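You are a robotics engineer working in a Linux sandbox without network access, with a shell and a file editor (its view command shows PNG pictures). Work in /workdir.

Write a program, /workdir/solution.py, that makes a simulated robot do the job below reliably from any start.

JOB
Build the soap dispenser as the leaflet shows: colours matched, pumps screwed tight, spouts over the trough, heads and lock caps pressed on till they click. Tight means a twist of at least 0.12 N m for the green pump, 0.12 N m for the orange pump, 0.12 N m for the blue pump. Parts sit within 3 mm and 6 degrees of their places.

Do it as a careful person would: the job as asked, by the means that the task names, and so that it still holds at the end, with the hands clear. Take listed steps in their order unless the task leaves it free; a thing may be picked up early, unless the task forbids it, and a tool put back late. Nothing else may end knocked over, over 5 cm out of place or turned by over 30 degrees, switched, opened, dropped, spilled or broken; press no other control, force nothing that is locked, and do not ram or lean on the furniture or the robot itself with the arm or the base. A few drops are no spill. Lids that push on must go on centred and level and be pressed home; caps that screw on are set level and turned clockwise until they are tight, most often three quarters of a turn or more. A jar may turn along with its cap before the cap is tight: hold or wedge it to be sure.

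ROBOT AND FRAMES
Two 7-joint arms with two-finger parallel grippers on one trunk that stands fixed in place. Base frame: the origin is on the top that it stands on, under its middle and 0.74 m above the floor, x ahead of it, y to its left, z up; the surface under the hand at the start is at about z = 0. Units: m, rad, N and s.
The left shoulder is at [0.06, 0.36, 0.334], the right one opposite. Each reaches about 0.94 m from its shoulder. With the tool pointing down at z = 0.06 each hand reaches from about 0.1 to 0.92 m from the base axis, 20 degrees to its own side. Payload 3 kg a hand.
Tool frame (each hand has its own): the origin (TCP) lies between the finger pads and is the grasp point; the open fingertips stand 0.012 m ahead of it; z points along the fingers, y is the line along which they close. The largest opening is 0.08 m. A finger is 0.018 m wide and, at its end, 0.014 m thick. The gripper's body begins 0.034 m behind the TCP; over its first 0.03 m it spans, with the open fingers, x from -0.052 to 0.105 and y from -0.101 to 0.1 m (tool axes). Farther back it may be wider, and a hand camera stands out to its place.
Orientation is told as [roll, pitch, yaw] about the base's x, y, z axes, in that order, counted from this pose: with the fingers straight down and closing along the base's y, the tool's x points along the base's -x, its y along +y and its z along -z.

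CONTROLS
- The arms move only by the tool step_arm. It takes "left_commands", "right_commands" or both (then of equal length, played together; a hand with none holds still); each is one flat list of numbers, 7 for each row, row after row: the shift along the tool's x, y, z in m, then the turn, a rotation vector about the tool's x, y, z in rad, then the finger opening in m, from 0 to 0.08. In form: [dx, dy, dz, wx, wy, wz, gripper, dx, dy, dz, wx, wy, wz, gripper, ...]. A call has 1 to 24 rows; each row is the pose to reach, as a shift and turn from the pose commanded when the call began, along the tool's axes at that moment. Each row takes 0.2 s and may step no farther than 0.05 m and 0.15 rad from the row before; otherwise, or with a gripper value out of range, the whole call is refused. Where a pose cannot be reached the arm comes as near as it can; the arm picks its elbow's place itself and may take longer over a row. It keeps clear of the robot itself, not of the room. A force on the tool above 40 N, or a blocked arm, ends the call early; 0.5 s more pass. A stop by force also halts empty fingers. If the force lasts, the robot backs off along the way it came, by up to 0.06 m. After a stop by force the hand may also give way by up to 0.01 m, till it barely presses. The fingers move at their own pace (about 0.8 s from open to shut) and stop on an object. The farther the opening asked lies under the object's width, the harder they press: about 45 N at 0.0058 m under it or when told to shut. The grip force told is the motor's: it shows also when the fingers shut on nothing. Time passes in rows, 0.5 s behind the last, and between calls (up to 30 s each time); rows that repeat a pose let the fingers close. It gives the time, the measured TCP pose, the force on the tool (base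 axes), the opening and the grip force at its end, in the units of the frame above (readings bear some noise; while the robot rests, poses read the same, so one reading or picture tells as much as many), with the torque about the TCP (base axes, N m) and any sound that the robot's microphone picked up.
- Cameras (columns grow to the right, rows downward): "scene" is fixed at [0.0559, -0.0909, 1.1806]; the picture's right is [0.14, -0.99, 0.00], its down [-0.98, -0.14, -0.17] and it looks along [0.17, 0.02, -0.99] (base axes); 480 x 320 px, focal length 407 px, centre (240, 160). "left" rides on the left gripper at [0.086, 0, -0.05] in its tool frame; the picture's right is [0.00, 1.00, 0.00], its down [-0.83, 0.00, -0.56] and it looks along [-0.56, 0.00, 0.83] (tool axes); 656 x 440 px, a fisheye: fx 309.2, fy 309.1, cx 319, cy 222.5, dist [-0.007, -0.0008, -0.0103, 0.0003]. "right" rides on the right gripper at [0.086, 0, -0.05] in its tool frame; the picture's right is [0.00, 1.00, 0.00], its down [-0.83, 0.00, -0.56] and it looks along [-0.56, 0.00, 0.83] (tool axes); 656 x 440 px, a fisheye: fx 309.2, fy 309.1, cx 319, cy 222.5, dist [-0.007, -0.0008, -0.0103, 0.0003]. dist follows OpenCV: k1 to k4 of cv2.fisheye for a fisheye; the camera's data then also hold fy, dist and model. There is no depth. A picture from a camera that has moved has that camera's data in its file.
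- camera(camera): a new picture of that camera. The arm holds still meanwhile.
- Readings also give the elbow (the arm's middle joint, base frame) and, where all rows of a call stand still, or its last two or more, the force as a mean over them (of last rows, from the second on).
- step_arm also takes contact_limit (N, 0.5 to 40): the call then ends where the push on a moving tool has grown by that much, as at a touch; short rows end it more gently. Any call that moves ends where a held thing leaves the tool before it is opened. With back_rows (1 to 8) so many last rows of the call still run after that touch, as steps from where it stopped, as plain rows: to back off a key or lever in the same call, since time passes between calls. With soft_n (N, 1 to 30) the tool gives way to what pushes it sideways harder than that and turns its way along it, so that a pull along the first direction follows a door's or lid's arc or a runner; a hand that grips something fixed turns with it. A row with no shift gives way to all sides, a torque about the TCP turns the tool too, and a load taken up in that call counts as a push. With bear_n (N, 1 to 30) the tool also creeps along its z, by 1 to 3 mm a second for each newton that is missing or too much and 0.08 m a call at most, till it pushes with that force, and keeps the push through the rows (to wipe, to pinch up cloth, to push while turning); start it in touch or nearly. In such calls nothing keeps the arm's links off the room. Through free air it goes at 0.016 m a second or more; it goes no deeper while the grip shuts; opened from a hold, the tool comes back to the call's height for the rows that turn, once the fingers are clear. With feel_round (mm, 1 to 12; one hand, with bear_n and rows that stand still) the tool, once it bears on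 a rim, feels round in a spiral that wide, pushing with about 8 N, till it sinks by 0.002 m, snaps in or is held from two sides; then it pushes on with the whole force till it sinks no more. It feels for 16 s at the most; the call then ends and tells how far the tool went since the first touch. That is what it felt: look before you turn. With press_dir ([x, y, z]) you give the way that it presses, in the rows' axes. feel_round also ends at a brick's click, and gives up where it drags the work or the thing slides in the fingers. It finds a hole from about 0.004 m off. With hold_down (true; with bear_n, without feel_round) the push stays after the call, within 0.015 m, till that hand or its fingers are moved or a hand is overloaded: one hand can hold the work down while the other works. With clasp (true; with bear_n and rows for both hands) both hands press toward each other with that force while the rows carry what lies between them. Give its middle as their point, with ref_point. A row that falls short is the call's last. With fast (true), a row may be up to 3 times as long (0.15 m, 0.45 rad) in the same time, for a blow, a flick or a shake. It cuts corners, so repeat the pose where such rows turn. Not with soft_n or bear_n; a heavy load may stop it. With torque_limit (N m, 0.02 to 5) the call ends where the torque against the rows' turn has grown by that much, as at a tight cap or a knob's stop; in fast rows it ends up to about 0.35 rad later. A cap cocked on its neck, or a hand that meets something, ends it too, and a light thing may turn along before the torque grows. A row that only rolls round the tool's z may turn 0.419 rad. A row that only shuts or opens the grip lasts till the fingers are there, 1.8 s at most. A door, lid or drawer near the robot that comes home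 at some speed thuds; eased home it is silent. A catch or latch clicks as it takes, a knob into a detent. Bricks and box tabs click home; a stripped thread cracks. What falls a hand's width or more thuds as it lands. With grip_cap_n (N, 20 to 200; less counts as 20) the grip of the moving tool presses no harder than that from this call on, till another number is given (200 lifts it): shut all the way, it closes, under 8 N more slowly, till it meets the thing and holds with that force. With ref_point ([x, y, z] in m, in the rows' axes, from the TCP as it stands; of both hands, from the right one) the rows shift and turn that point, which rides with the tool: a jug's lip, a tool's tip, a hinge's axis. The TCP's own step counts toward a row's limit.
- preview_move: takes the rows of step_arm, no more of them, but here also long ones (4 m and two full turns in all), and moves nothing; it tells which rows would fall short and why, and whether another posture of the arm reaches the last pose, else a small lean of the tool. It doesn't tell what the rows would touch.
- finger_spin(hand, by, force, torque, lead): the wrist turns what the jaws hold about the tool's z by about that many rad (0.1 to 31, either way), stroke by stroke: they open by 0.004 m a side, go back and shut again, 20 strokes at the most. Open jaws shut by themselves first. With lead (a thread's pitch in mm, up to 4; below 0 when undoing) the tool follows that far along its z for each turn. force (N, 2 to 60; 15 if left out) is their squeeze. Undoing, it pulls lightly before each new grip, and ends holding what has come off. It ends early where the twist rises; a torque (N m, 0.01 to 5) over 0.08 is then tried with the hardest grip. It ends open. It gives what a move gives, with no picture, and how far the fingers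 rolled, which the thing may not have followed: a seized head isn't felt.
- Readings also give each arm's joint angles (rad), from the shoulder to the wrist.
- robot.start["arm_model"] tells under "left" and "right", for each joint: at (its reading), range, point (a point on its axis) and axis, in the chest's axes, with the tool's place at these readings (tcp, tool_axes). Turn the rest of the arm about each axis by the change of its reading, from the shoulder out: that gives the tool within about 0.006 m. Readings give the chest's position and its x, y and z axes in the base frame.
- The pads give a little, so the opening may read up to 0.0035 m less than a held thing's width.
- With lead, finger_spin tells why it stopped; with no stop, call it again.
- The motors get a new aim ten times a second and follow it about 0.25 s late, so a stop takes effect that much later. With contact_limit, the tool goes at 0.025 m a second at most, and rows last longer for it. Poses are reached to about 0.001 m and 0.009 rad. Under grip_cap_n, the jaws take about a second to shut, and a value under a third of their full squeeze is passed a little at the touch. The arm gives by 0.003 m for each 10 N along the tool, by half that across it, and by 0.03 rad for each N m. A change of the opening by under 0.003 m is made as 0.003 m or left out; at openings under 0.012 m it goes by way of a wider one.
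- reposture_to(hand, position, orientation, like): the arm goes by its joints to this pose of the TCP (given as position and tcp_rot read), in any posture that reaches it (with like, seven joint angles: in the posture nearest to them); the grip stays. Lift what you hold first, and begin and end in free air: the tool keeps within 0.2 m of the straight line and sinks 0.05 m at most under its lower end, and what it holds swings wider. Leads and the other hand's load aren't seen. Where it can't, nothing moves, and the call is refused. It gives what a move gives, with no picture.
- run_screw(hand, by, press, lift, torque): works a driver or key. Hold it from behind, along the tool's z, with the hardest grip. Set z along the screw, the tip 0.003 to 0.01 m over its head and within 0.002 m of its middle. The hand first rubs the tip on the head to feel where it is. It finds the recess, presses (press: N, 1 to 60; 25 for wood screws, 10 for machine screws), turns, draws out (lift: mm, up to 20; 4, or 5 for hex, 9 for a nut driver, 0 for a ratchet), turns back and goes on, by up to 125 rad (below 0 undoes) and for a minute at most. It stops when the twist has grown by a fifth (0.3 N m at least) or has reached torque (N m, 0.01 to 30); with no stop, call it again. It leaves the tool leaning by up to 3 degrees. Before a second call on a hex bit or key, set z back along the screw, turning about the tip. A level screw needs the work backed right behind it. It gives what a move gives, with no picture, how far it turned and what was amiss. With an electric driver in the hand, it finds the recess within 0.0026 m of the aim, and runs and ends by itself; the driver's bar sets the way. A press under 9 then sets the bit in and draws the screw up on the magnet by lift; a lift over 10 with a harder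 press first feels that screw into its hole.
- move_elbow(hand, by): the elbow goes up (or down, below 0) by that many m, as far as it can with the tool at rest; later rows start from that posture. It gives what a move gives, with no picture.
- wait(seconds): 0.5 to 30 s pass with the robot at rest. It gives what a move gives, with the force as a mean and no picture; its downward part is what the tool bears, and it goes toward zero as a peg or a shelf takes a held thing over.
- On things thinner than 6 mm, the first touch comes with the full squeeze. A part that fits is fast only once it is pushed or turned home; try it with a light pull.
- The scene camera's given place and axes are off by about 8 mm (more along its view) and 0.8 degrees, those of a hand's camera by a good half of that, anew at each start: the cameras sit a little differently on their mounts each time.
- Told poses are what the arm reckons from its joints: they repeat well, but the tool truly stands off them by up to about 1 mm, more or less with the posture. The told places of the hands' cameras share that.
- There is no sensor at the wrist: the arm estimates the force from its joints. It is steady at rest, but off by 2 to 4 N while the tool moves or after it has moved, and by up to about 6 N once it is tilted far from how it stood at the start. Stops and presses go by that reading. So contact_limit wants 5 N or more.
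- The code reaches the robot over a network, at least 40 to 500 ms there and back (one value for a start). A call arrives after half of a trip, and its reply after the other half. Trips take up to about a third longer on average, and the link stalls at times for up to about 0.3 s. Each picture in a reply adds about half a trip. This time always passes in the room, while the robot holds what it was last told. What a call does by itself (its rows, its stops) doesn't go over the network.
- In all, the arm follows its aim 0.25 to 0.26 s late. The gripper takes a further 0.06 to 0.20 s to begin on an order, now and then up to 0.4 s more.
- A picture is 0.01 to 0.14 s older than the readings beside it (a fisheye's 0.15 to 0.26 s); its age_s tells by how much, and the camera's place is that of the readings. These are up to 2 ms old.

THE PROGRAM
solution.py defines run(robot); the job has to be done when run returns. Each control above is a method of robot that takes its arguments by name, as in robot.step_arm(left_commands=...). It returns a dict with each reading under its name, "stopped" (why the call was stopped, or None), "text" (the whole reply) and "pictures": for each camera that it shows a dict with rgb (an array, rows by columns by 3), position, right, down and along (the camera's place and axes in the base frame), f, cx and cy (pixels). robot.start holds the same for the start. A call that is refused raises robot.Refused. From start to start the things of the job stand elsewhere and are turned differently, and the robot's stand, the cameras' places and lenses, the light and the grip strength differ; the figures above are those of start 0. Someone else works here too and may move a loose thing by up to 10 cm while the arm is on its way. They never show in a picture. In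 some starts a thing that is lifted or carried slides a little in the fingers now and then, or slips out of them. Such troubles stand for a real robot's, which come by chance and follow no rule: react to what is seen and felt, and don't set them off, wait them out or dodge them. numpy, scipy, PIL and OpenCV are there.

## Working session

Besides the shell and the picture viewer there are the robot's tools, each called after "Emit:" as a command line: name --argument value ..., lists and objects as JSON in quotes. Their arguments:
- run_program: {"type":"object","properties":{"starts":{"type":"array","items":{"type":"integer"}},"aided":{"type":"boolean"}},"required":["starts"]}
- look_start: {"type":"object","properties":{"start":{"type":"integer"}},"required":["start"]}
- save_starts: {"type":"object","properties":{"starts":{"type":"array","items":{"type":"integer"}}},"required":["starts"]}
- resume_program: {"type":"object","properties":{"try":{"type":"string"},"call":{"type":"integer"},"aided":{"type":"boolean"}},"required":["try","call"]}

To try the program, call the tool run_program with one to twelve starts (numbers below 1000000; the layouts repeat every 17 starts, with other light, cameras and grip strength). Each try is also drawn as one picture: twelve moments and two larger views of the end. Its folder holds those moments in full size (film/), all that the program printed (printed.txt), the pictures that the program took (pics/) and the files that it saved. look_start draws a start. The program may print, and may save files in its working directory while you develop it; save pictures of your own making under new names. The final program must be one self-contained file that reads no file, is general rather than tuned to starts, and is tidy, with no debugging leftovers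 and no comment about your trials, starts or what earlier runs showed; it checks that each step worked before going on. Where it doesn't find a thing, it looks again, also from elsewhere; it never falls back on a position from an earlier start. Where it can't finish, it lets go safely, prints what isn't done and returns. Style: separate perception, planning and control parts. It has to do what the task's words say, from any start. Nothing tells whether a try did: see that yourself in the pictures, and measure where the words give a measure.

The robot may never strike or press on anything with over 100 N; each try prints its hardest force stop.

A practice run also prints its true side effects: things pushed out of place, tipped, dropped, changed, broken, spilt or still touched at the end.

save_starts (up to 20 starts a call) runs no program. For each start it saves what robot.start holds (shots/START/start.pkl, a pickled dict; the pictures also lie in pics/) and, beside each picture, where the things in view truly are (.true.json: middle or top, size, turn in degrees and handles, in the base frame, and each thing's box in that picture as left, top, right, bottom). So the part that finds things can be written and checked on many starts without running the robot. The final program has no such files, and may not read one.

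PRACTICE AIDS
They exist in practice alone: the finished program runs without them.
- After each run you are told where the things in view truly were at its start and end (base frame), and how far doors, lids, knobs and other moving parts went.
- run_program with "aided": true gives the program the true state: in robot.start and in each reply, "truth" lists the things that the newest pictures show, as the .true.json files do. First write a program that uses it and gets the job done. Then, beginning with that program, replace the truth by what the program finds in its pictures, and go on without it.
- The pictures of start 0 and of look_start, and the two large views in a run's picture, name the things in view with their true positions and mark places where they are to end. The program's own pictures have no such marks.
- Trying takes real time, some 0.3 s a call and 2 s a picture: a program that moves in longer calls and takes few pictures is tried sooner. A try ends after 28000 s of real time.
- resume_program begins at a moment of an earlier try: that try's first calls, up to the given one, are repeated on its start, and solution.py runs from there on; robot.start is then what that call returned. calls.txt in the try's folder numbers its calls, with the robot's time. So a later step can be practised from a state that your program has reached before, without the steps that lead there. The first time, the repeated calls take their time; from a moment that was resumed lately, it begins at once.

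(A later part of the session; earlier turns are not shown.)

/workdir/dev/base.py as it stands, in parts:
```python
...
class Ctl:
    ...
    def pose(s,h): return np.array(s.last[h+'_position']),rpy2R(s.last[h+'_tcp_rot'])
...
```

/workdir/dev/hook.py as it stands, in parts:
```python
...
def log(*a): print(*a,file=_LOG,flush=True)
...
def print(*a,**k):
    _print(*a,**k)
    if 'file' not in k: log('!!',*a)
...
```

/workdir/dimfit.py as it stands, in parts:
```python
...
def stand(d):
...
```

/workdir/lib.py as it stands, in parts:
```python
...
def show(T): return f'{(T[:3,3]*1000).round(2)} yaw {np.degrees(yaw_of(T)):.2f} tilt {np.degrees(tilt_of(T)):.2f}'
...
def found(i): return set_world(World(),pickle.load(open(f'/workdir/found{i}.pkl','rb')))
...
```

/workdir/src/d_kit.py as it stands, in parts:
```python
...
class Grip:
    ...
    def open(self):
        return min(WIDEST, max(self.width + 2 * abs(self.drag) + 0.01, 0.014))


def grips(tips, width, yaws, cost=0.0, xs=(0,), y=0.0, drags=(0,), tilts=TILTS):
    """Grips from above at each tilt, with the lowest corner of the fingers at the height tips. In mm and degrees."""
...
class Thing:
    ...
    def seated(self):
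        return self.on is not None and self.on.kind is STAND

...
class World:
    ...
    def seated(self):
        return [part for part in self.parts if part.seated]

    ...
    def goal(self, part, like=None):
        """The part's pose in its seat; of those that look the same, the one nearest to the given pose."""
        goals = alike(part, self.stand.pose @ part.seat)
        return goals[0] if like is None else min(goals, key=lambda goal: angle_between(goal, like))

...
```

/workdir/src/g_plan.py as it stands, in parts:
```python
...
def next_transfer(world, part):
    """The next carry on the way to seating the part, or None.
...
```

View /workdir/pics/a.png

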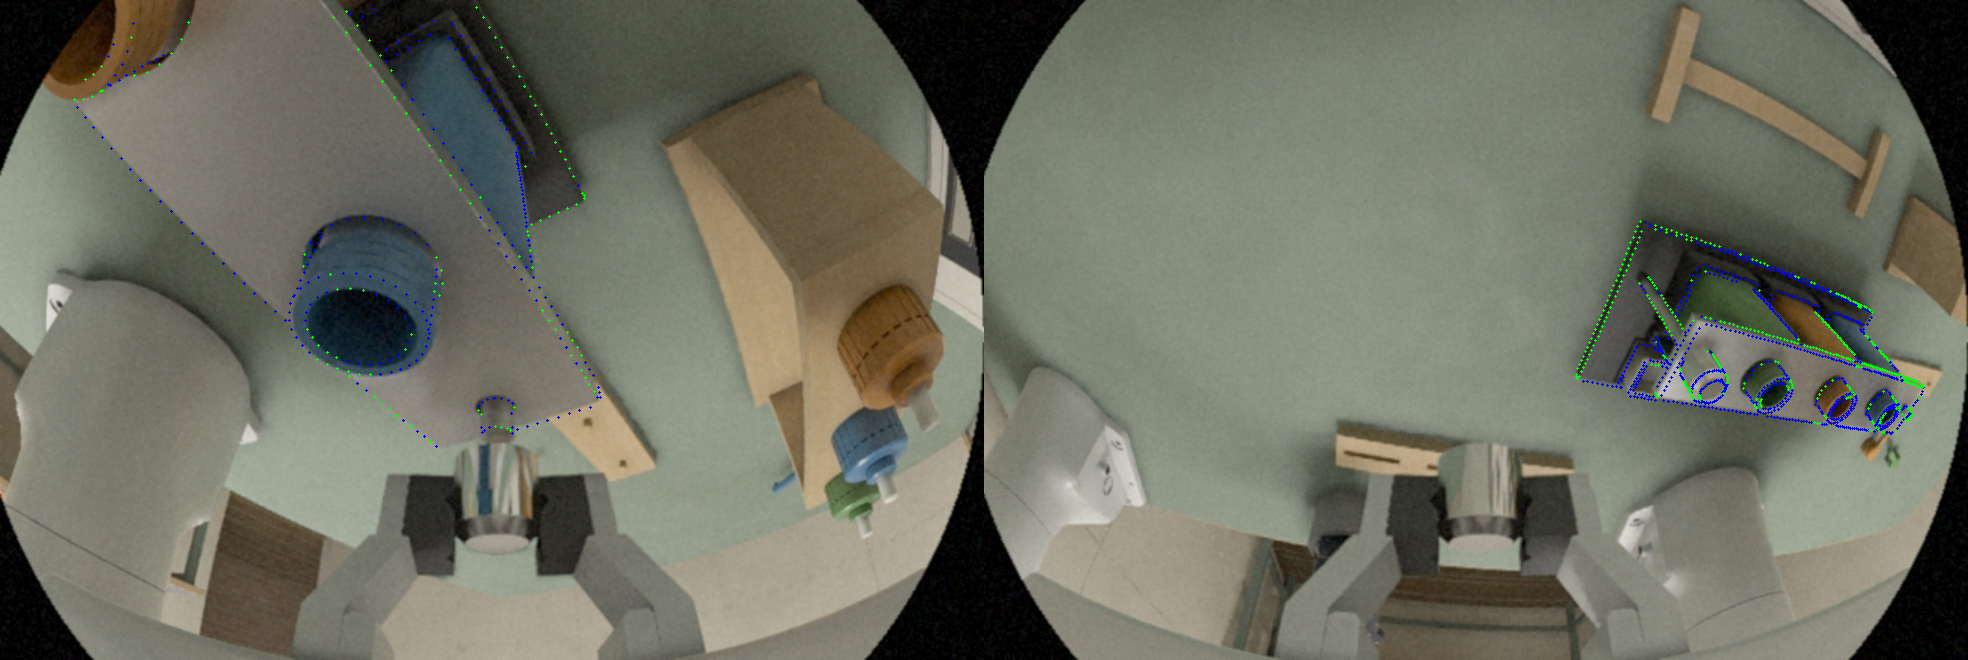

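```bash
cd /workdir; ls runs/047_start98 | grep -v '^v' ; ls runs/047_start98 | wc -l; ls runs/042_start89 | grep -v '^v'; ls runs/042_start89 | wc -l; grep "inseat.*plate" runs/047_start98/log.txt | cut -c1-150; cat t91.py; python t91.py '04[27]_*' 2>&1 | tail -20
```

```text
calls.txt
film.png
log.txt
printed.txt
solution.py
318
calls.txt
film.png
log.txt
printed.txt
solution.py
268
   inseat v69 green name plate [-0.1 -0.0 0.2|0.0 -0.7 -0.0] T[-0.7, 0.5, -0.3] yaw-0.3 tilt0/1
   inseat v76 orange name plate [0.3 -0.1 -0.1|-0.1 -0.5 0.1] T[0.3, -0.7, -0.1] yaw-0.3 tilt0/0
   inseat v88 blue name plate [-0.1 -0.4 -0.1|-1.4 -0.8 -0.0] T[-0.1, 0.9, -0.1] yaw0.8 tilt0/2
# last known true tilts
import pickle,glob,sys,re
for r in sorted(glob.glob(f'runs/{sys.argv[1]}')):
    fs=sorted(glob.glob(r+'/v*.pkl'),key=lambda f:int(re.findall(r'v(\d+)\.pkl',f)[0])); H={}
    for f in fs:
        for t in pickle.load(open(f,'rb')).get('truth') or []:
            if 'plate' in t['name'] and 'holder' not in t['name'] and abs(t['centre'][2]-0.026)<0.0015:
                h=H.setdefault(t['name'][:5],[])
                if not h or h[-1][1]!=t['tilt']: h.append((re.findall(r'v(\d+)\.pkl',f)[0],t['tilt']))
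    print(r[-2:],' | '.join(k+' '+' '.join(f'{n}:{t}' for n,t in h) for k,h in H.items()))
85 green 44:0 | orang 51:1 58:0 | blue  58:0
86 green 73:1 80:0 | orang 80:0 | blue  95:0
87 green 44:0 51:1 58:0 | orang 51:0 | blue  58:1 66:0
88 green 79:0 | orang 101:0 | blue  147:0
89 green 39:1 68:0 | orang 44:14 68:0 | blue  75:0
90 green 39:0 | orang 46:1 53:0 | blue  53:0
91 green 44:0 80:8 | orang 51:1 60:0 | blue  67:1 75:0
92 green 44:0 | orang 51:0 | blue  67:0
93 green 39:0 | orang 46:0 | blue  53:0
94 green 49:1 56:0 | orang 56:0 | blue  63:0
95 green 172:0 | orang 179:0 | blue  186:0
96 green 39:5 48:1 55:0 | orang 55:5 64:0 | blue  71:1 79:0
97 green 44:0 | orang 51:0 | blue  58:1 66:0
98 green 61:0 | orang 74:0 293:8 | blue  86:0
```

```bash
cd /workdir; sed -n 70,120p lib.py | cut -c1-220; sed -n '/^class View/,/^class EdgeScan/p' src/e_view.py | sed -n '/def hidden/,/^$/p'; sed -n '/^class Boxes/,/^class Shape/p' src/b_shape.py | grep -A1 "def "
```

```text
    if t.pose is None: return (999,0)
    for k,c,P in Ls[i%17]:
        if k==t.kind.name and c==t.colour:
            D=inverse(P)@t.pose; o.append((np.linalg.norm(D[:3,3])*1000,0 if t.kind.turns==ROUND else np.degrees(wrap(yaw_of(D),2*math.pi/t.kind.turns))))
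    return min(o) if o else (-1,0)
def errs(i,w): return ' '.join(f'{t}!{e[0]:.0f}/{e[1]:.0f}' for t in w.fixtures+w.parts for e in[err(i,t)] if e[0]>2.5 or abs(e[1])>2.5)
def found(i): return set_world(World(),pickle.load(open(f'/workdir/found{i}.pkl','rb')))
BGR={'green':(60,160,60),'orange':(0,130,255),'blue':(220,100,30),'wood':(120,170,200),'grey':(110,110,110)}
def topmap(w,label='',extra=(),sc=480,x=(-0.1,0.85),y=(-0.7,0.85)):
    im=np.full((int((x[1]-x[0])*sc),int((y[1]-y[0])*sc),3),255,np.uint8)
    def px(P): return np.c_[(y[1]-P[:,1])*sc,(x[1]-P[:,0])*sc]
    def draw(B,col,fill=True):
        for c in B.corners():
            h=cv2.convexHull((px(c)*16).astype(np.int32))
            cv2.fillConvexPoly(im,h,col,cv2.LINE_AA,4) if fill else cv2.polylines(im,[h],True,col,1,cv2.LINE_AA,4)
    draw(w.room,(220,220,220)); draw(ROBOT_FITTINGS,(200,200,200))
    for s in(-1,1): cv2.circle(im,tuple(px(np.array([[0.06,0.36*s]]))[0].astype(int)),int(0.07*sc),(150,150,150),1)
    for t in w.things: draw(t.hull,BGR[t.tint] if t.kind not in(BAR,TROUGH,CAP) else (200,0,200),t.kind is not LEAFLET and t.kind is not STAND)
    for B,col in extra: draw(B,col,False)
    cv2.putText(im,label,(3,16),0,0.6,(0,0,0)); return im
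def sheet(ims,cols=2,name='pics/a.png'):
    ims=list(ims)
    while len(ims)%cols: ims.append(ims[0]*0)
    cv2.imwrite(name,np.vstack([np.hstack(ims[i:i+cols]) for i in range(0,len(ims),cols)]))
def orthoview(v,c,half,z,px=500):
    g=np.linspace(half,-half,px); P=np.stack([c[0]+g[:,None]+0*g,c[1]+g[None,:]+0*g[:,None],z+0*g[:,None]+0*g],-1)
    im=cv2.remap(v.rgb,v.project(P).astype(np.float32),None,cv2.INTER_CUBIC); im=(255*(im/255.)**0.8).astype(np.uint8)[...,::-1].copy()
    for a in np.arange(-1,1,0.05):
        for ax in (0,1):
            k=int(round((c[ax]+half-a)/(2*half)*(px-1)))
            if 0<=k<px:
                s=im[k] if ax==0 else im[:,k]; s[::6]=(0,255,255)
                cv2.putText(im,f'{a*1000:.0f}',(0,k) if ax==0 else (k,10),0,0.35,(0,255,255))
    return im
def wire(v,B,im,col=(0,255,255),sc=1):
    for c in B.corners():
        for i in range(8):
            for b in (1,2,4):
                if not i&b:
                    P=np.linspace(c[i],c[i|b],40); ok=apply(inverse(v.pose),P)[:,2]>0.01; u=v.project(P)[ok]*sc
                    if len(u)>1: cv2.polylines(im,[(u*16).astype(np.int32)],False,col,1,cv2.LINE_AA,4)
    return im
def bright(v,sc=1): return cv2.resize((255*(v.rgb/255.)**0.7).astype(np.uint8)[...,::-1],None,fx=sc,fy=sc,interpolation=cv2.INTER_CUBIC)

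def lv(run,n):
    """a logged view and the world at that time"""
    d=pickle.load(open(f'{run}/v{n}.pkl','rb')); w=set_world(World(),d['world'])
    for k in d['world'].get('in_hand',[]): w.parts[k].in_hand=True
    load=d['load'] and w.parts[d['load'][0]].kind.shape.hull.at(d['load'][1])
    if os.path.exists(f'{run}/mounts.pkl'): d['mount']=pickle.load(open(f'{run}/mounts.pkl','rb'))[d['hand']]
    v=View(d['pic'],d['tool'],d['opening'],Camera(d['mount'],d['tint']),d['balls'],load); v.truth=d.get('truth'); v.rgb=d['pic']['rgb']; v.side=d['hand']; v.load=d['load']; v.n=n
    def hidden(self, points, scenery=(), of_load=False):
        """Which points lie behind the robot or behind one of the things."""
        eye = self.pose[:3, 3]
        rays, depth = unit(points - eye), np.linalg.norm(points - eye, axis=1)
        near, far, _ = (self.hand if of_load else self.loaded_hand).at(self.tool).depths(eye, rays)
        hidden = np.any((near < far) & (near > 0) & (near < depth), 0)
        centres, radii = self.balls[:, :3] - eye, self.balls[:, 3]
        along = rays @ centres.T
        hidden |= np.any((along > radii) & (along < depth[:, None]) & (np.sum(centres ** 2, 1) - along ** 2 < radii ** 2), 1)
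        for thing in scenery:
            near, far, _ = thing.kind.shape.outline.at(thing.pose).depths(eye, rays)
            crossing = np.flatnonzero((near[0] < np.minimum(far[0], depth)) & ~hidden)
            if len(crossing):
                local = inverse(thing.pose)
                first = thing.kind.shape.cast(apply(local, eye), rays[crossing] @ local[:3, :3].T)[0]
                hidden[crossing] = first < depth[crossing] - 1.5 * MM
        return hidden

    def __init__(self, poses, halves):
        self.poses = np.asarray(poses, float)
--
    def spanning(cls, spans):
        """Boxes along the axes, each given by its ranges in x, y and z."""
--
    def joined(cls, batches):
        return cls(np.concatenate([batch.poses for batch in batches]),
--
    def __getitem__(self, index):
        return Boxes(self.poses[index], self.halves[index])
--
    def at(self, poses):
        """The boxes carried to a pose, or to each of many."""
--
    def grown(self, margin):
        return Boxes(self.poses, self.halves + margin)
--
    def corners(self):
        local = np.array(list(itertools.product((-1, 1), repeat=3))) * self.halves[:, None]
--
    def bounds(self):
        reach = (np.abs(self.poses[..., :3, :3]) @ self.halves[..., None])[..., 0]
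--
    def gaps_to_points(self, points):
        """Distance of each point from each box; the boxes are on the last axis."""
--
    def gaps_to(self, others, enough):
        """Least gap between each of these boxes and the others, by separating axes; capped at enough."""
--
    def depths(self, eye, rays):
        """How far each ray runs from the eye to the first box, and whether it comes in through a top face."""
```

```bash
cd /workdir; cat > t138.py <<'E'
from lib import *
for i in map(int,sys.argv[1:]):
    w=found(i); o=[]; t0=time.time()
    for p in w.parts: p.pose,p.on=w.goal(p),w.stand
    for k,p in enumerate(w.parts[:4]):
        p.pose=w.goal(p)@pose(turn=((0.14 if (i+k)%2 else -0.14)*(k<3),0,0)); p.on=None; p.askew=p.handled=True
        way=next_transfer(w,p)
        o.append('-' if not way else f"{way.hand[0]}{p.kind.grips.index(way.grip) if way.grip in p.kind.grips else -1}:{way.cost:.1f}{'' if way.seats else 'R'}")
        p.pose,p.on=w.goal(p),w.stand
    print(i,show(w.stand.pose),o,round(time.time()-t0),flush=True)
E
(OMP_NUM_THREADS=1 timeout 500 python t138.py 0 1 2 3 4 5 6 7 8 > o1.txt 2>&1 &  OMP_NUM_THREADS=1 timeout 500 python t138.py 9 10 11 12 13 14 15 16 > o2.txt 2>&1; wait); cat o1.txt o2.txt
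```

```text
0 [ 286.56 -114.69    1.42] yaw -97.75 tilt 0.00 ['-', 'r-1:9.7R', '-', 'r68:5.5'] 144
1 [260.95 299.9    0.84] yaw -90.06 tilt 0.00 ['-', '-', '-', '-'] 107
2 [318.08 -76.66   1.93] yaw -95.72 tilt 0.00 ['-', 'r-1:6.9R', 'l-1:8.0R', 'l67:4.7'] 116
3 [ 280.61 -279.6     2.85] yaw -93.15 tilt 0.00 ['-', '-', '-', 'l70:6.2'] 103
9 [326.64 225.22   1.19] yaw -92.90 tilt 0.00 ['-', '-', 'l-1:8.0R', 'r67:4.8'] 97
10 [ 318.27 -130.23    2.11] yaw -92.88 tilt 0.00 ['-', 'l-1:7.7R', '-', 'l58:5.0'] 110
11 [335.27 -43.41   1.55] yaw -90.23 tilt 0.00 ['l-1:7.9R', '-', 'r-1:10.1R', 'l67:4.6'] 115
12 [ 279.69 -239.91   -1.  ] yaw -85.10 tilt 0.00 ['-', '-', '-', 'l68:6.3'] 106
```

```bash
cd /workdir; cat > t139.py <<'E'
import re,glob
n=0
for f in sorted(glob.glob('runs/0[34]*/log.txt')):
    L=[l for l in open(f).read().split('\n') if not l.startswith('     fit')]; last=''; seated=set(); cur=''
    if not any('** v' in l or ' T[' in l for l in L): continue
    drops=[]
    for i,l in enumerate(L):
        m=re.match(r'!! .*: the (.*) has slipped',l)
        if m: last=m[1]+('*' if any('INJECT' in x for x in L[i-3:i]) else ''); drops.append(re.sub('green |orange |blue ','',last)); li=i
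        m=re.match(r'== t.* take (.*?) (left|right) ',l)
        if m: cur=m[1]; seated.discard(cur)
        if l.startswith('   seated'): seated.add(cur); si=i
        m=re.match(r'   \*\* v(\d+) (.*?) (\[.*)',l)
        if m and m[2].replace('square ','').replace('drip ','') in seated and 'pump' not in m[2]:
            a=re.findall(r'-?\d+\.\d*',m[3]); 
            if not m[3].endswith('tilt 0') and not m[3].endswith('tilt 1') or abs(float(a[2])-float(a[5]))>0.002: print('   ',f[5:16],m[1],m[2],m[3],'| last drop',last,i-li if last else '')
    if drops: print(f[5:16],drops)
E
python t139.py | cut -c1-200
```

```text
    033_start47 118 orange name plate [0.221 0.464 0.022] -> [0.285 0.167 0.026] yaw -92.0->92.0 tilt 0 | last drop green name plate 47
033_start47 ['name plate', 'name plate']
037_start51 ['lock bar']
037_start58 ['name plate']
037_start60 ['name plate', 'name plate', 'name plate', 'name plate', 'name plate', 'name plate', 'name plate', 'lock bar']
038_start65 ['bottle']
038_start66 ['name plate', 'pump head']
038_start73 ['lock bar', 'pump head']
    039_start75 79 blue name plate [ 0.286 -0.125  0.026] -> [ 0.287 -0.125  0.026] yaw -83.0->-83.0 tilt 8 | last drop trough* 2
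039_start75 ['trough*', 'bottle']
039_start76 ['trough*']
039_start77 ['name plate']
039_start78 ['pump*']
039_start79 ['trough*']
040_start81 ['name plate*', 'bottle*', 'lock bar*', 'bottle', 'lock bar', 'lock cap*', 'pump*', 'pump head*']
040_start82 ['lock bar*', 'name plate*', 'bottle*', 'lock cap*', 'pump*', 'pump head*']
    040_start83 140 green name plate [ 0.309 -0.111  0.026] -> [ 0.307 -0.111  0.026] yaw 79.0->79.0 tilt 8 | last drop green bottle* 3
    040_start83 140 orange name plate [ 0.296 -0.178  0.026] -> [ 0.297 -0.178  0.026] yaw 79.0->79.0 tilt 8 | last drop green bottle* 4
040_start83 ['name plate*', 'trough*', 'bottle*', 'lock cap*', 'pump*', 'pump head*']
    040_start84 423 orange square bottle [0.362 0.266 0.065] -> [0.361 0.265 0.127] yaw -3.0->-4.0 tilt 1 | last drop blue bottle* 91
    040_start84 425 orange square bottle [0.421 0.262 0.127] -> [0.361 0.266 0.086] yaw -4.0->-4.0 tilt 1 | last drop blue bottle* 96
    040_start84 426 orange square bottle [0.361 0.266 0.086] -> [0.363 0.262 0.065] yaw -4.0->-3.0 tilt 0 | last drop blue bottle* 104
    040_start84 433 orange square bottle [0.363 0.262 0.065] -> [0.363 0.262 0.128] yaw -3.0->-3.0 tilt 0 | last drop blue bottle* 113
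    040_start84 435 orange square bottle [0.423 0.258 0.128] -> [0.362 0.263 0.086] yaw -3.0->-3.0 tilt 0 | last drop blue bottle* 117
    040_start84 436 orange square bottle [0.362 0.263 0.086] -> [0.363 0.262 0.065] yaw -3.0->-4.0 tilt 0 | last drop blue bottle* 125
    040_start84 443 orange square bottle [0.363 0.262 0.065] -> [0.363 0.262 0.128] yaw -4.0->-4.0 tilt 0 | last drop blue bottle* 133
    040_start84 444 orange square bottle [0.363 0.262 0.128] -> [0.423 0.259 0.123] yaw -4.0->-4.0 tilt 0 | last drop blue bottle* 135
    040_start84 445 orange square bottle [0.423 0.259 0.123] -> [0.362 0.263 0.081] yaw -4.0->-4.0 tilt 0 | last drop blue bottle* 137
    040_start84 446 orange square bottle [0.362 0.263 0.081] -> [0.362 0.262 0.065] yaw -4.0->-4.0 tilt 0 | last drop blue bottle* 145
    040_start84 453 orange square bottle [0.362 0.262 0.065] -> [0.362 0.262 0.128] yaw -4.0->-4.0 tilt 0 | last drop blue bottle* 153
    040_start84 455 orange square bottle [0.423 0.258 0.128] -> [0.363 0.263 0.086] yaw -4.0->-4.0 tilt 0 | last drop blue bottle* 157
    040_start84 456 orange square bottle [0.363 0.263 0.086] -> [0.363 0.262 0.065] yaw -4.0->-4.0 tilt 0 | last drop blue bottle* 165
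    040_start84 463 orange square bottle [0.363 0.262 0.065] -> [0.362 0.262 0.128] yaw -4.0->-4.0 tilt 0 | last drop blue bottle* 173
    040_start84 464 orange square bottle [0.362 0.262 0.128] -> [0.422 0.258 0.125] yaw -4.0->-4.0 tilt 0 | last drop blue bottle* 175
    040_start84 465 orange square bottle [0.422 0.258 0.125] -> [0.362 0.262 0.083] yaw -4.0->-4.0 tilt 0 | last drop blue bottle* 177
    040_start84 466 orange square bottle [0.362 0.262 0.083] -> [0.362 0.26  0.065] yaw -4.0->-4.0 tilt 0 | last drop blue bottle* 185
    040_start84 473 orange square bottle [0.362 0.26  0.065] -> [0.362 0.26  0.128] yaw -4.0->-4.0 tilt 0 | last drop blue bottle* 193
    040_start84 475 orange square bottle [0.422 0.256 0.127] -> [0.362 0.26  0.086] yaw -4.0->-4.0 tilt 0 | last drop blue bottle* 197
    040_start84 476 orange square bottle [0.362 0.26  0.086] -> [0.362 0.259 0.065] yaw -4.0->-4.0 tilt 0 | last drop blue bottle* 205
    040_start84 483 orange square bottle [0.362 0.259 0.065] -> [0.362 0.259 0.128] yaw -4.0->-4.0 tilt 0 | last drop blue bottle* 213
    040_start84 485 orange square bottle [0.422 0.254 0.127] -> [0.362 0.26  0.086] yaw -5.0->-5.0 tilt 0 | last drop blue bottle* 217
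    040_start84 486 orange square bottle [0.362 0.26  0.086] -> [0.362 0.259 0.065] yaw -5.0->-5.0 tilt 0 | last drop blue bottle* 225
    040_start84 493 orange square bottle [0.362 0.259 0.065] -> [0.363 0.26  0.128] yaw -5.0->-4.0 tilt 0 | last drop blue bottle* 233
    040_start84 495 orange square bottle [0.423 0.254 0.127] -> [0.362 0.259 0.086] yaw -4.0->-4.0 tilt 0 | last drop blue bottle* 237
    040_start84 496 orange square bottle [0.362 0.259 0.086] -> [0.362 0.259 0.065] yaw -4.0->-5.0 tilt 0 | last drop blue bottle* 245
    040_start84 503 orange square bottle [0.362 0.259 0.065] -> [0.362 0.259 0.127] yaw -5.0->-4.0 tilt 0 | last drop blue bottle* 253
    040_start84 505 orange square bottle [0.422 0.254 0.127] -> [0.362 0.26  0.086] yaw -4.0->-5.0 tilt 0 | last drop blue bottle* 257
    040_start84 506 orange square bottle [0.362 0.26  0.086] -> [0.361 0.258 0.065] yaw -5.0->-5.0 tilt 0 | last drop blue bottle* 265
    040_start84 545 orange square bottle [0.361 0.258 0.065] -> [0.361 0.258 0.127] yaw -5.0->-5.0 tilt 1 | last drop blue bottle* 285
    040_start84 547 orange square bottle [0.421 0.253 0.127] -> [0.361 0.257 0.087] yaw -5.0->-5.0 tilt 1 | last drop blue bottle* 289
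    040_start84 548 orange square bottle [0.361 0.257 0.087] -> [0.362 0.258 0.065] yaw -5.0->-4.0 tilt 0 | last drop blue bottle* 297
    040_start84 555 orange square bottle [0.362 0.258 0.065] -> [0.362 0.257 0.127] yaw -4.0->-4.0 tilt 0 | last drop blue bottle* 305
    040_start84 557 orange square bottle [0.421 0.253 0.127] -> [0.362 0.257 0.086] yaw -4.0->-4.0 tilt 0 | last drop blue bottle* 309
    040_start84 558 orange square bottle [0.362 0.257 0.086] -> [0.361 0.257 0.065] yaw -4.0->-5.0 tilt 0 | last drop blue bottle* 316
    040_start84 565 orange square bottle [0.361 0.257 0.065] -> [0.361 0.257 0.128] yaw -5.0->-5.0 tilt 0 | last drop blue bottle* 324
    040_start84 567 orange square bottle [0.421 0.252 0.127] -> [0.361 0.257 0.086] yaw -5.0->-5.0 tilt 0 | last drop blue bottle* 328
    040_start84 568 orange square bottle [0.361 0.257 0.086] -> [0.361 0.257 0.065] yaw -5.0->-5.0 tilt 0 | last drop blue bottle* 336
    040_start84 575 orange square bottle [0.361 0.257 0.065] -> [0.361 0.257 0.128] yaw -5.0->-5.0 tilt 0 | last drop blue bottle* 344
    040_start84 577 orange square bottle [0.421 0.252 0.127] -> [0.361 0.257 0.086] yaw -5.0->-5.0 tilt 0 | last drop blue bottle* 348
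    040_start84 578 orange square bottle [0.361 0.257 0.086] -> [0.361 0.257 0.065] yaw -5.0->-5.0 tilt 0 | last drop blue bottle* 355
    040_start84 625 orange square bottle [0.361 0.257 0.065] -> [0.362 0.257 0.127] yaw -6.0->-5.0 tilt 0 | last drop lock bar 16
    040_start84 627 orange square bottle [0.421 0.252 0.127] -> [0.361 0.257 0.086] yaw -5.0->-5.0 tilt 0 | last drop lock bar 20
    040_start84 628 orange square bottle [0.361 0.257 0.086] -> [0.361 0.256 0.065] yaw -5.0->-5.0 tilt 0 | last drop lock bar 28
    040_start84 635 orange square bottle [0.361 0.256 0.065] -> [0.361 0.256 0.127] yaw -5.0->-5.0 tilt 0 | last drop lock bar 36
    040_start84 637 orange square bottle [0.421 0.251 0.127] -> [0.361 0.256 0.086] yaw -5.0->-5.0 tilt 0 | last drop lock bar 40
    040_start84 638 orange square bottle [0.361 0.256 0.086] -> [0.361 0.256 0.065] yaw -5.0->-5.0 tilt 0 | last drop lock bar 48
    040_start84 645 orange square bottle [0.361 0.256 0.065] -> [0.361 0.257 0.128] yaw -5.0->-5.0 tilt 0 | last drop lock bar 56
    040_start84 647 orange square bottle [0.421 0.251 0.127] -> [0.361 0.257 0.086] yaw -5.0->-5.0 tilt 0 | last drop lock bar 60
    040_start84 648 orange square bottle [0.361 0.257 0.086] -> [0.361 0.256 0.065] yaw -5.0->-5.0 tilt 0 | last drop lock bar 68
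    040_start84 655 orange square bottle [0.361 0.256 0.065] -> [0.361 0.256 0.128] yaw -5.0->-5.0 tilt 0 | last drop lock bar 76
    040_start84 657 orange square bottle [0.421 0.25  0.127] -> [0.361 0.256 0.086] yaw -5.0->-5.0 tilt 0 | last drop lock bar 80
    040_start84 658 orange square bottle [0.361 0.256 0.086] -> [0.361 0.256 0.065] yaw -5.0->-5.0 tilt 0 | last drop lock bar 88
    040_start84 665 orange square bottle [0.361 0.256 0.065] -> [0.361 0.256 0.127] yaw -5.0->-5.0 tilt 0 | last drop lock bar 96
    040_start84 667 orange square bottle [0.421 0.25  0.127] -> [0.361 0.256 0.086] yaw -5.0->-5.0 tilt 0 | last drop lock bar 100
    040_start84 668 orange square bottle [0.361 0.256 0.086] -> [0.361 0.256 0.065] yaw -5.0->-5.0 tilt 0 | last drop lock bar 108
    040_start84 675 orange square bottle [0.361 0.256 0.065] -> [0.361 0.256 0.128] yaw -5.0->-5.0 tilt 0 | last drop lock bar 116
    040_start84 677 orange square bottle [0.421 0.251 0.128] -> [0.361 0.256 0.086] yaw -5.0->-5.0 tilt 0 | last drop lock bar 120
    040_start84 678 orange square bottle [0.361 0.256 0.086] -> [0.36  0.255 0.065] yaw -5.0->-5.0 tilt 0 | last drop lock bar 128
    040_start84 685 orange square bottle [0.36  0.255 0.065] -> [0.361 0.256 0.127] yaw -5.0->-5.0 tilt 0 | last drop lock bar 136
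    040_start84 687 orange square bottle [0.421 0.251 0.127] -> [0.361 0.255 0.086] yaw -5.0->-5.0 tilt 0 | last drop lock bar 140
    040_start84 688 orange square bottle [0.361 0.255 0.086] -> [0.361 0.255 0.065] yaw -5.0->-5.0 tilt 0 | last drop lock bar 148
    040_start84 695 orange square bottle [0.361 0.255 0.065] -> [0.361 0.255 0.127] yaw -5.0->-5.0 tilt 0 | last drop lock bar 156
    040_start84 697 orange square bottle [0.421 0.25  0.127] -> [0.361 0.256 0.086] yaw -5.0->-5.0 tilt 0 | last drop lock bar 160
    040_start84 698 orange square bottle [0.361 0.256 0.086] -> [0.361 0.256 0.065] yaw -5.0->-5.0 tilt 0 | last drop lock bar 168
    040_start84 705 orange square bottle [0.361 0.256 0.065] -> [0.361 0.256 0.127] yaw -5.0->-5.0 tilt 0 | last drop lock bar 176
    040_start84 707 orange square bottle [0.421 0.25  0.127] -> [0.361 0.256 0.086] yaw -5.0->-5.0 tilt 0 | last drop lock bar 180
    040_start84 708 orange square bottle [0.361 0.256 0.086] -> [0.361 0.255 0.065] yaw -5.0->-5.0 tilt 0 | last drop lock bar 188
    040_start84 715 orange square bottle [0.361 0.255 0.065] -> [0.361 0.256 0.128] yaw -5.0->-5.0 tilt 0 | last drop lock bar 196
    040_start84 717 orange square bottle [0.421 0.25  0.128] -> [0.361 0.255 0.086] yaw -5.0->-5.0 tilt 0 | last drop lock bar 200
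    040_start84 718 orange square bottle [0.361 0.255 0.086] -> [0.361 0.256 0.065] yaw -5.0->-5.0 tilt 0 | last drop lock bar 208
040_start84 ['lock bar*', 'lock bar', 'name plate*', 'bottle*', 'lock bar']
042_start89 ['name plate', 'lock cap']
    042_start91 80 green name plate [0.322 0.368 0.026] -> [0.323 0.368 0.026] yaw 83.0->84.0 tilt 8 | last drop green bottle 3
042_start91 ['bottle', 'bottle', 'bottle', 'pump head', 'pump head', 'pump head']
042_start95 ['name plate']
047_start97 ['lock bar', 'lock bar', 'lock bar']
    047_start98 293 orange name plate [0.285 0.167 0.026] -> [0.286 0.167 0.026] yaw -88.0->-88.0 tilt 8 | last drop orange pump head* 2
047_start98 ['pump head*', 'pump head*']
```

```bash
cd /workdir && cat mk.sh && wc -l src/*.py && cat dev/hook.py && cat ed.py
```

```text
#!/bin/sh
# usage: mk.sh [dev files...]
cd /workdir; { for f in src/*.py; do cat $f; printf '\n\n'; done; for f in "$@"; do cat $f; done; } > solution.py
   103 src/a_geom.py
   199 src/b_shape.py
   105 src/c_arm.py
   334 src/d_kit.py
   347 src/e_view.py
   484 src/f_find.py
   611 src/g_plan.py
   198 src/h_control.py
    94 src/i_scout.py
   404 src/j_job.py
  2879 total
import pickle,time
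np.set_printoptions(precision=3,suppress=True,linewidth=170)
_LOG=open('log.txt','w'); CLK=[0]
def log(*a): print(*a,file=_LOG,flush=True)
_print=print
def print(*a,**k):
    _print(*a,**k)
    if 'file' not in k: log('!!',*a)
def show(T): return '['+' '.join(f'{x:.1f}' for x in T[:3,3]*1000)+'|'+' '.join(f'{x:.1f}' for x in np.degrees(turn_of(T)))+']'
_vi=View.__init__
def _vi2(s,picture,*a): _vi(s,picture,*a); s.pic={k:picture[k] for k in('rgb','f','fy','cx','cy','dist')}; s.opening=a[1]
View.__init__=_vi2
_lk=Hand.look; NV=[0]
def _lk2(s):
    v=_lk(s); v.side=s.name; NV[0]+=1; v.n=NV[0]; w=s.world
    v.load=s.load and (w.parts.index(s.load.part),s.load.held)
    if w.stand.pose is not None: pickle.dump(dict(vdict(v),world=wdict(w)),open(f'v{v.n}.pkl','wb'))
    return v
Hand.look=_lk2
def vdict(v): return dict(pic=v.pic,tool=v.tool,mount=v.camera.mount,tint=v.camera.table_tint,balls=v.balls,hand=v.side,opening=v.opening,load=v.load,n=v.n)
def wdict(w): return dict(table=w.table,things=[(t.pose,None if t.on is None else w.fixtures.index(t.on)) for t in w.fixtures+w.parts],in_hand=[k for k,p in enumerate(w.parts) if p.in_hand],askew=[k for k,p in enumerate(w.parts) if p.askew])
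_loc=locate; NL=[0]; QUIET=[0]
def locate(w,views):
    QUIET[0]=1; before=wdict(w); d=_loc(w,views); NL[0]+=1; QUIET[0]=0
    pickle.dump(dict(views=[vdict(v) for v in views],before=before,after=wdict(w)),open(f'locate{NL[0]}.pkl','wb'))
    moved=[f'{t}{show(t.pose)}' for t,(P,_) in zip(w.fixtures+w.parts,before['things']) if P is not None and t.pose is not None and distance(P,t.pose)>0.006]
    log('locate',NL[0],len(views),'doubt',[str(t) for t in d],'moved',moved); return d
_cal=calibrate
def calibrate(t,g,V,sc):
    QUIET[0]=1; f,M=_cal(t,g,V,sc); QUIET[0]=0
    if f>0.5: log('cal',len(V),round(f,2),show(inverse(V[0].camera.mount)@M))
    return f,M
_ar=Adjustment.refine
def _ar2(s):
    r=_ar(s)
    if len(s.things)>1: log('adjust',round(r,2),*[show(inverse(M)@c.mount) for M,c in zip(s.mounts,s.cameras)])
    return r
Adjustment.refine=_ar2
_fit=fit
def fit(thing,guess,views,play,*a,**k):
    f=_fit(thing,guess,views,play,*a,**k)
    if not QUIET[0] and NL[0]: log(f'     fit v{views[-1].n} {thing} {play[0]*1000:.1f}',show(inverse(guess)@f.pose),f'{f.support:.2f}/{f.count}')
    return f
_rd=Hand._read
def _rd2(s,r):
    CLK[0]=r.get('clock')
    try: _rd(s,r)
    finally:
        if s.stopped or r.get('heard'): log(f'     t={CLK[0]} z={s.pose[2,3]*1000:.1f} F={s.force} Tz={s.torque[2]:.2f} w={s.width}',r.get('heard') or '',s.stopped[:150])
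Hand._read=_rd2
def _trace(cls,name,before,after=None):
    f=getattr(cls,name)
    def g(s,*a,**k):
        if before: log(before(s,*a,**k))
        r=f(s,*a,**k)
        if after: log(after(s,r,*a,**k))
        return r
    setattr(cls,name,g)
_trace(Builder,'take',lambda s,w:f"== t={CLK[0]} cpu={time.process_time():.0f} take {w.part} {w.hand} grip#{w.part.kind.grips.index(w.grip) if w.grip in w.part.kind.grips else -1} {w.grip.cost:.1f}+{w.take.cost:.1f}+{w.leave.cost:.1f} {'' if w.seats else 'RELAY '+show(w.leave.place)}",lambda s,r,w:f'   took {r} w={s.crew.hands[w.hand].width}')
def _rel(s,h): p=h.load.part; return show(inverse(s.world.goal(p,p.pose))@p.pose)
_trace(Builder,'seat',lambda s,h,short:f'   touch {_rel(s,h)} short={short}',lambda s,r,h,short:f'   seated {_rel(s,h)} fast={h.load.part.fast}')
_trace(Builder,'recover',lambda s,afresh:f'== t={CLK[0]} recover {afresh}',lambda s,r,afresh:f'   recovered t={CLK[0]} cpu={time.process_time():.0f}')
_trace(Scout,'seek_stand',None,lambda s,r,h:f'   seek {r} {show(s.world.stand.pose)}{tline(s.world.stand)}')
_trace(Builder,'screw',lambda s,p:f'== t={CLK[0]} screw {p}',lambda s,r,p:f'   screwed t={CLK[0]}')
_trace(Builder,'tap_home',lambda s,p:f'== t={CLK[0]} tap {p}')
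_trace(Hand,'steer',None,lambda s,r,t,P:f'   miss {((apply(s.pose,P)-apply(t,P))[:,:2]*1000).round(1).tolist()}')

# ---- truth logging (aided tries only)
KN={'dispenser stand':STAND,'square bottle':BOTTLE,'name plate':PLATE,'lock bar':BAR,'drip trough':TROUGH,'pump':PUMP,'pump head':HEAD,'lock cap':CAP}
MID={STAND:(0,0,.0535),BOTTLE:(0,0,.051),PLATE:(0,0,.016),BAR:(0,0,.003),TROUGH:(0,0,.0085),PUMP:(0,0,-.0146),HEAD:(0,-.0205,.01),CAP:(0,0,.0097)}
TRUTH=[None]; SEEN={}
def truth_of(th):
    best=None
    for t in TRUTH[0] or []:
        n=t['name']; col=n.split()[0] if n.split()[0] in COLOURS else ''
        if KN.get(n[len(col):].strip()) is th.kind and col==th.colour:
            e=np.array(t['centre'])-apply(th.pose,MID[th.kind])
            if best is None or np.linalg.norm(e)<np.linalg.norm(best[0]): best=(e,t)
    return best
def tline(th):
    b=truth_of(th)
    if not b: return ''
    e,t=b; return f" T{(e@th.pose[:3,:3]*1000).round(1).tolist()} yaw{np.degrees(wrap(np.radians(t['yaw'])-yaw_of(th.pose),2*math.pi/th.kind.turns)) if th.kind.turns!=ROUND else 0:.1f} tilt{t['tilt']}/{np.degrees(tilt_of(th.pose)):.0f}"
class Spy:
    def __init__(s,r): s._r=r
    def __getattr__(s,k): return getattr(s._r,k)
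    def camera(s,**k):
        r=s._r.camera(**k); TRUTH[0]=r.get('truth')
        for t in TRUTH[0] or []:
            old=SEEN.get(t['name']); c=np.array(t['centre']); SEEN[t['name']]=(c,t['yaw'],t['tilt'])
            held=any(p.in_hand and t['name'].startswith(p.colour) and KN.get(t['name'][len(p.colour):].strip()) is p.kind for p in W[0].parts)
            if held: SEEN[t['name']]=None
            elif old and t['name']!='lock cap' and (np.linalg.norm(c-old[0])>0.0035 or abs(t['tilt']-old[2])>4): log(f"   ** v{NV[0]+1} {t['name']} {old[0]} -> {c} yaw {old[1]}->{t['yaw']} tilt {t['tilt']}")
        return r
W=[None]
_bi=Builder.__init__
def _bi2(s,robot): _bi(s,Spy(robot)); W[0]=s.world
Builder.__init__=_bi2
_fih=fit_in_hand
def fit_in_hand(world,part,held,view):
    f=_fih(world,part,held,view); log(f'   hand v{view.n} before{tline(replace(part,pose=view.tool@held))} after{tline(replace(part,pose=view.tool@f.pose))} d={show(inverse(held)@f.pose)}'); return f
_vd=vdict
def vdict(v): return dict(_vd(v),truth=TRUTH[0])
_cf=confirm
def confirm(world,thing,views,shift,**k):
    r=_cf(world,thing,views,shift,**k)
    if shift<=1 and thing.kind in MID: log(f'       {thing} {r}{tline(thing)}')
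    return r
_pl=Hand.play
def _pl2(s,tools,**o):
    t0=s.torque[2]; r=_pl(s,tools,**o)
    if len(tools)==2 and tools[0] is tools[1]: log(f'     test Tz {t0:.2f} -> {s.torque[2]:.2f} lag {angle_between(s.pose,tools[0]):.3f} z={s.pose[2,3]*1000:.1f}')
    if 'torque_limit' in o: log(f'     stroke {r} Tz {t0:.2f} -> {s.torque[2]:.2f} Fz {s.force[2]} z={s.pose[2,3]*1000:.1f} w={s.width}')
    return r
Hand.play=_pl2
_fis=fit_in_seat
def fit_in_seat(world,part,view):
    QUIET[0]=1; r=_fis(world,part,view); QUIET[0]=0
    log(f'   inseat v{view[-1].n} {part}', None if r is None else show(inverse(part.pose)@r)+tline(replace(part,pose=r))); return r
_ff=find_fallen
def find_fallen(world,survey,part):
    f=_ff(world,survey,part); log(f'   fallen {part} {show(f.pose)} {f.support:.2f}/{f.count} askew={part.askew}{tline(replace(part,pose=f.pose))}'); return f
def _rp(s,**k):
    try: return s._r.reposture_to(**k)
    except s._r.Refused as e:
        log('   REFUSED',k['hand'],'from',W[0].postures[k['hand']].round(3).tolist(),'to',ARMS[k['hand']].from_readings(np.array(k['like'])).round(3).tolist(),'other',W[0].postures[OTHER[k['hand']]].round(2).tolist(),e); raise
Spy.reposture_to=_rp
_trace(Builder,'turn_on_pump',lambda s,h,t:f'== t={CLK[0]} swivel {h} {np.degrees(t):.1f}')
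_pn=Builder.pass_necks
def _pn2(h,b): log(f'   necks z={(h.load.part.pose[2,3]-h.load.part.seat[2,3])*1000:.1f}'); _pn(h,b)
Builder.pass_necks=staticmethod(_pn2)
def sub(f,a,b):
    f=f if '/' in f or f.endswith('.py') else [x for x in __import__('glob').glob(f'src/{f}_*.py')][0]
    s=open(f).read(); assert s.count(a)==1,(f,a,s.count(a)); open(f,'w').write(s.replace(a,b))
def cut(f,a,b,new):
    f=f if '/' in f or f.endswith('.py') else [x for x in __import__('glob').glob(f'src/{f}_*.py')][0]
    s=open(f).read(); assert s.count(a)==1,(f,a,s.count(a)); i=s.index(a); j=s.index(b,i+1) if b else len(s); open(f,'w').write(s[:i]+new+s[j:])
```

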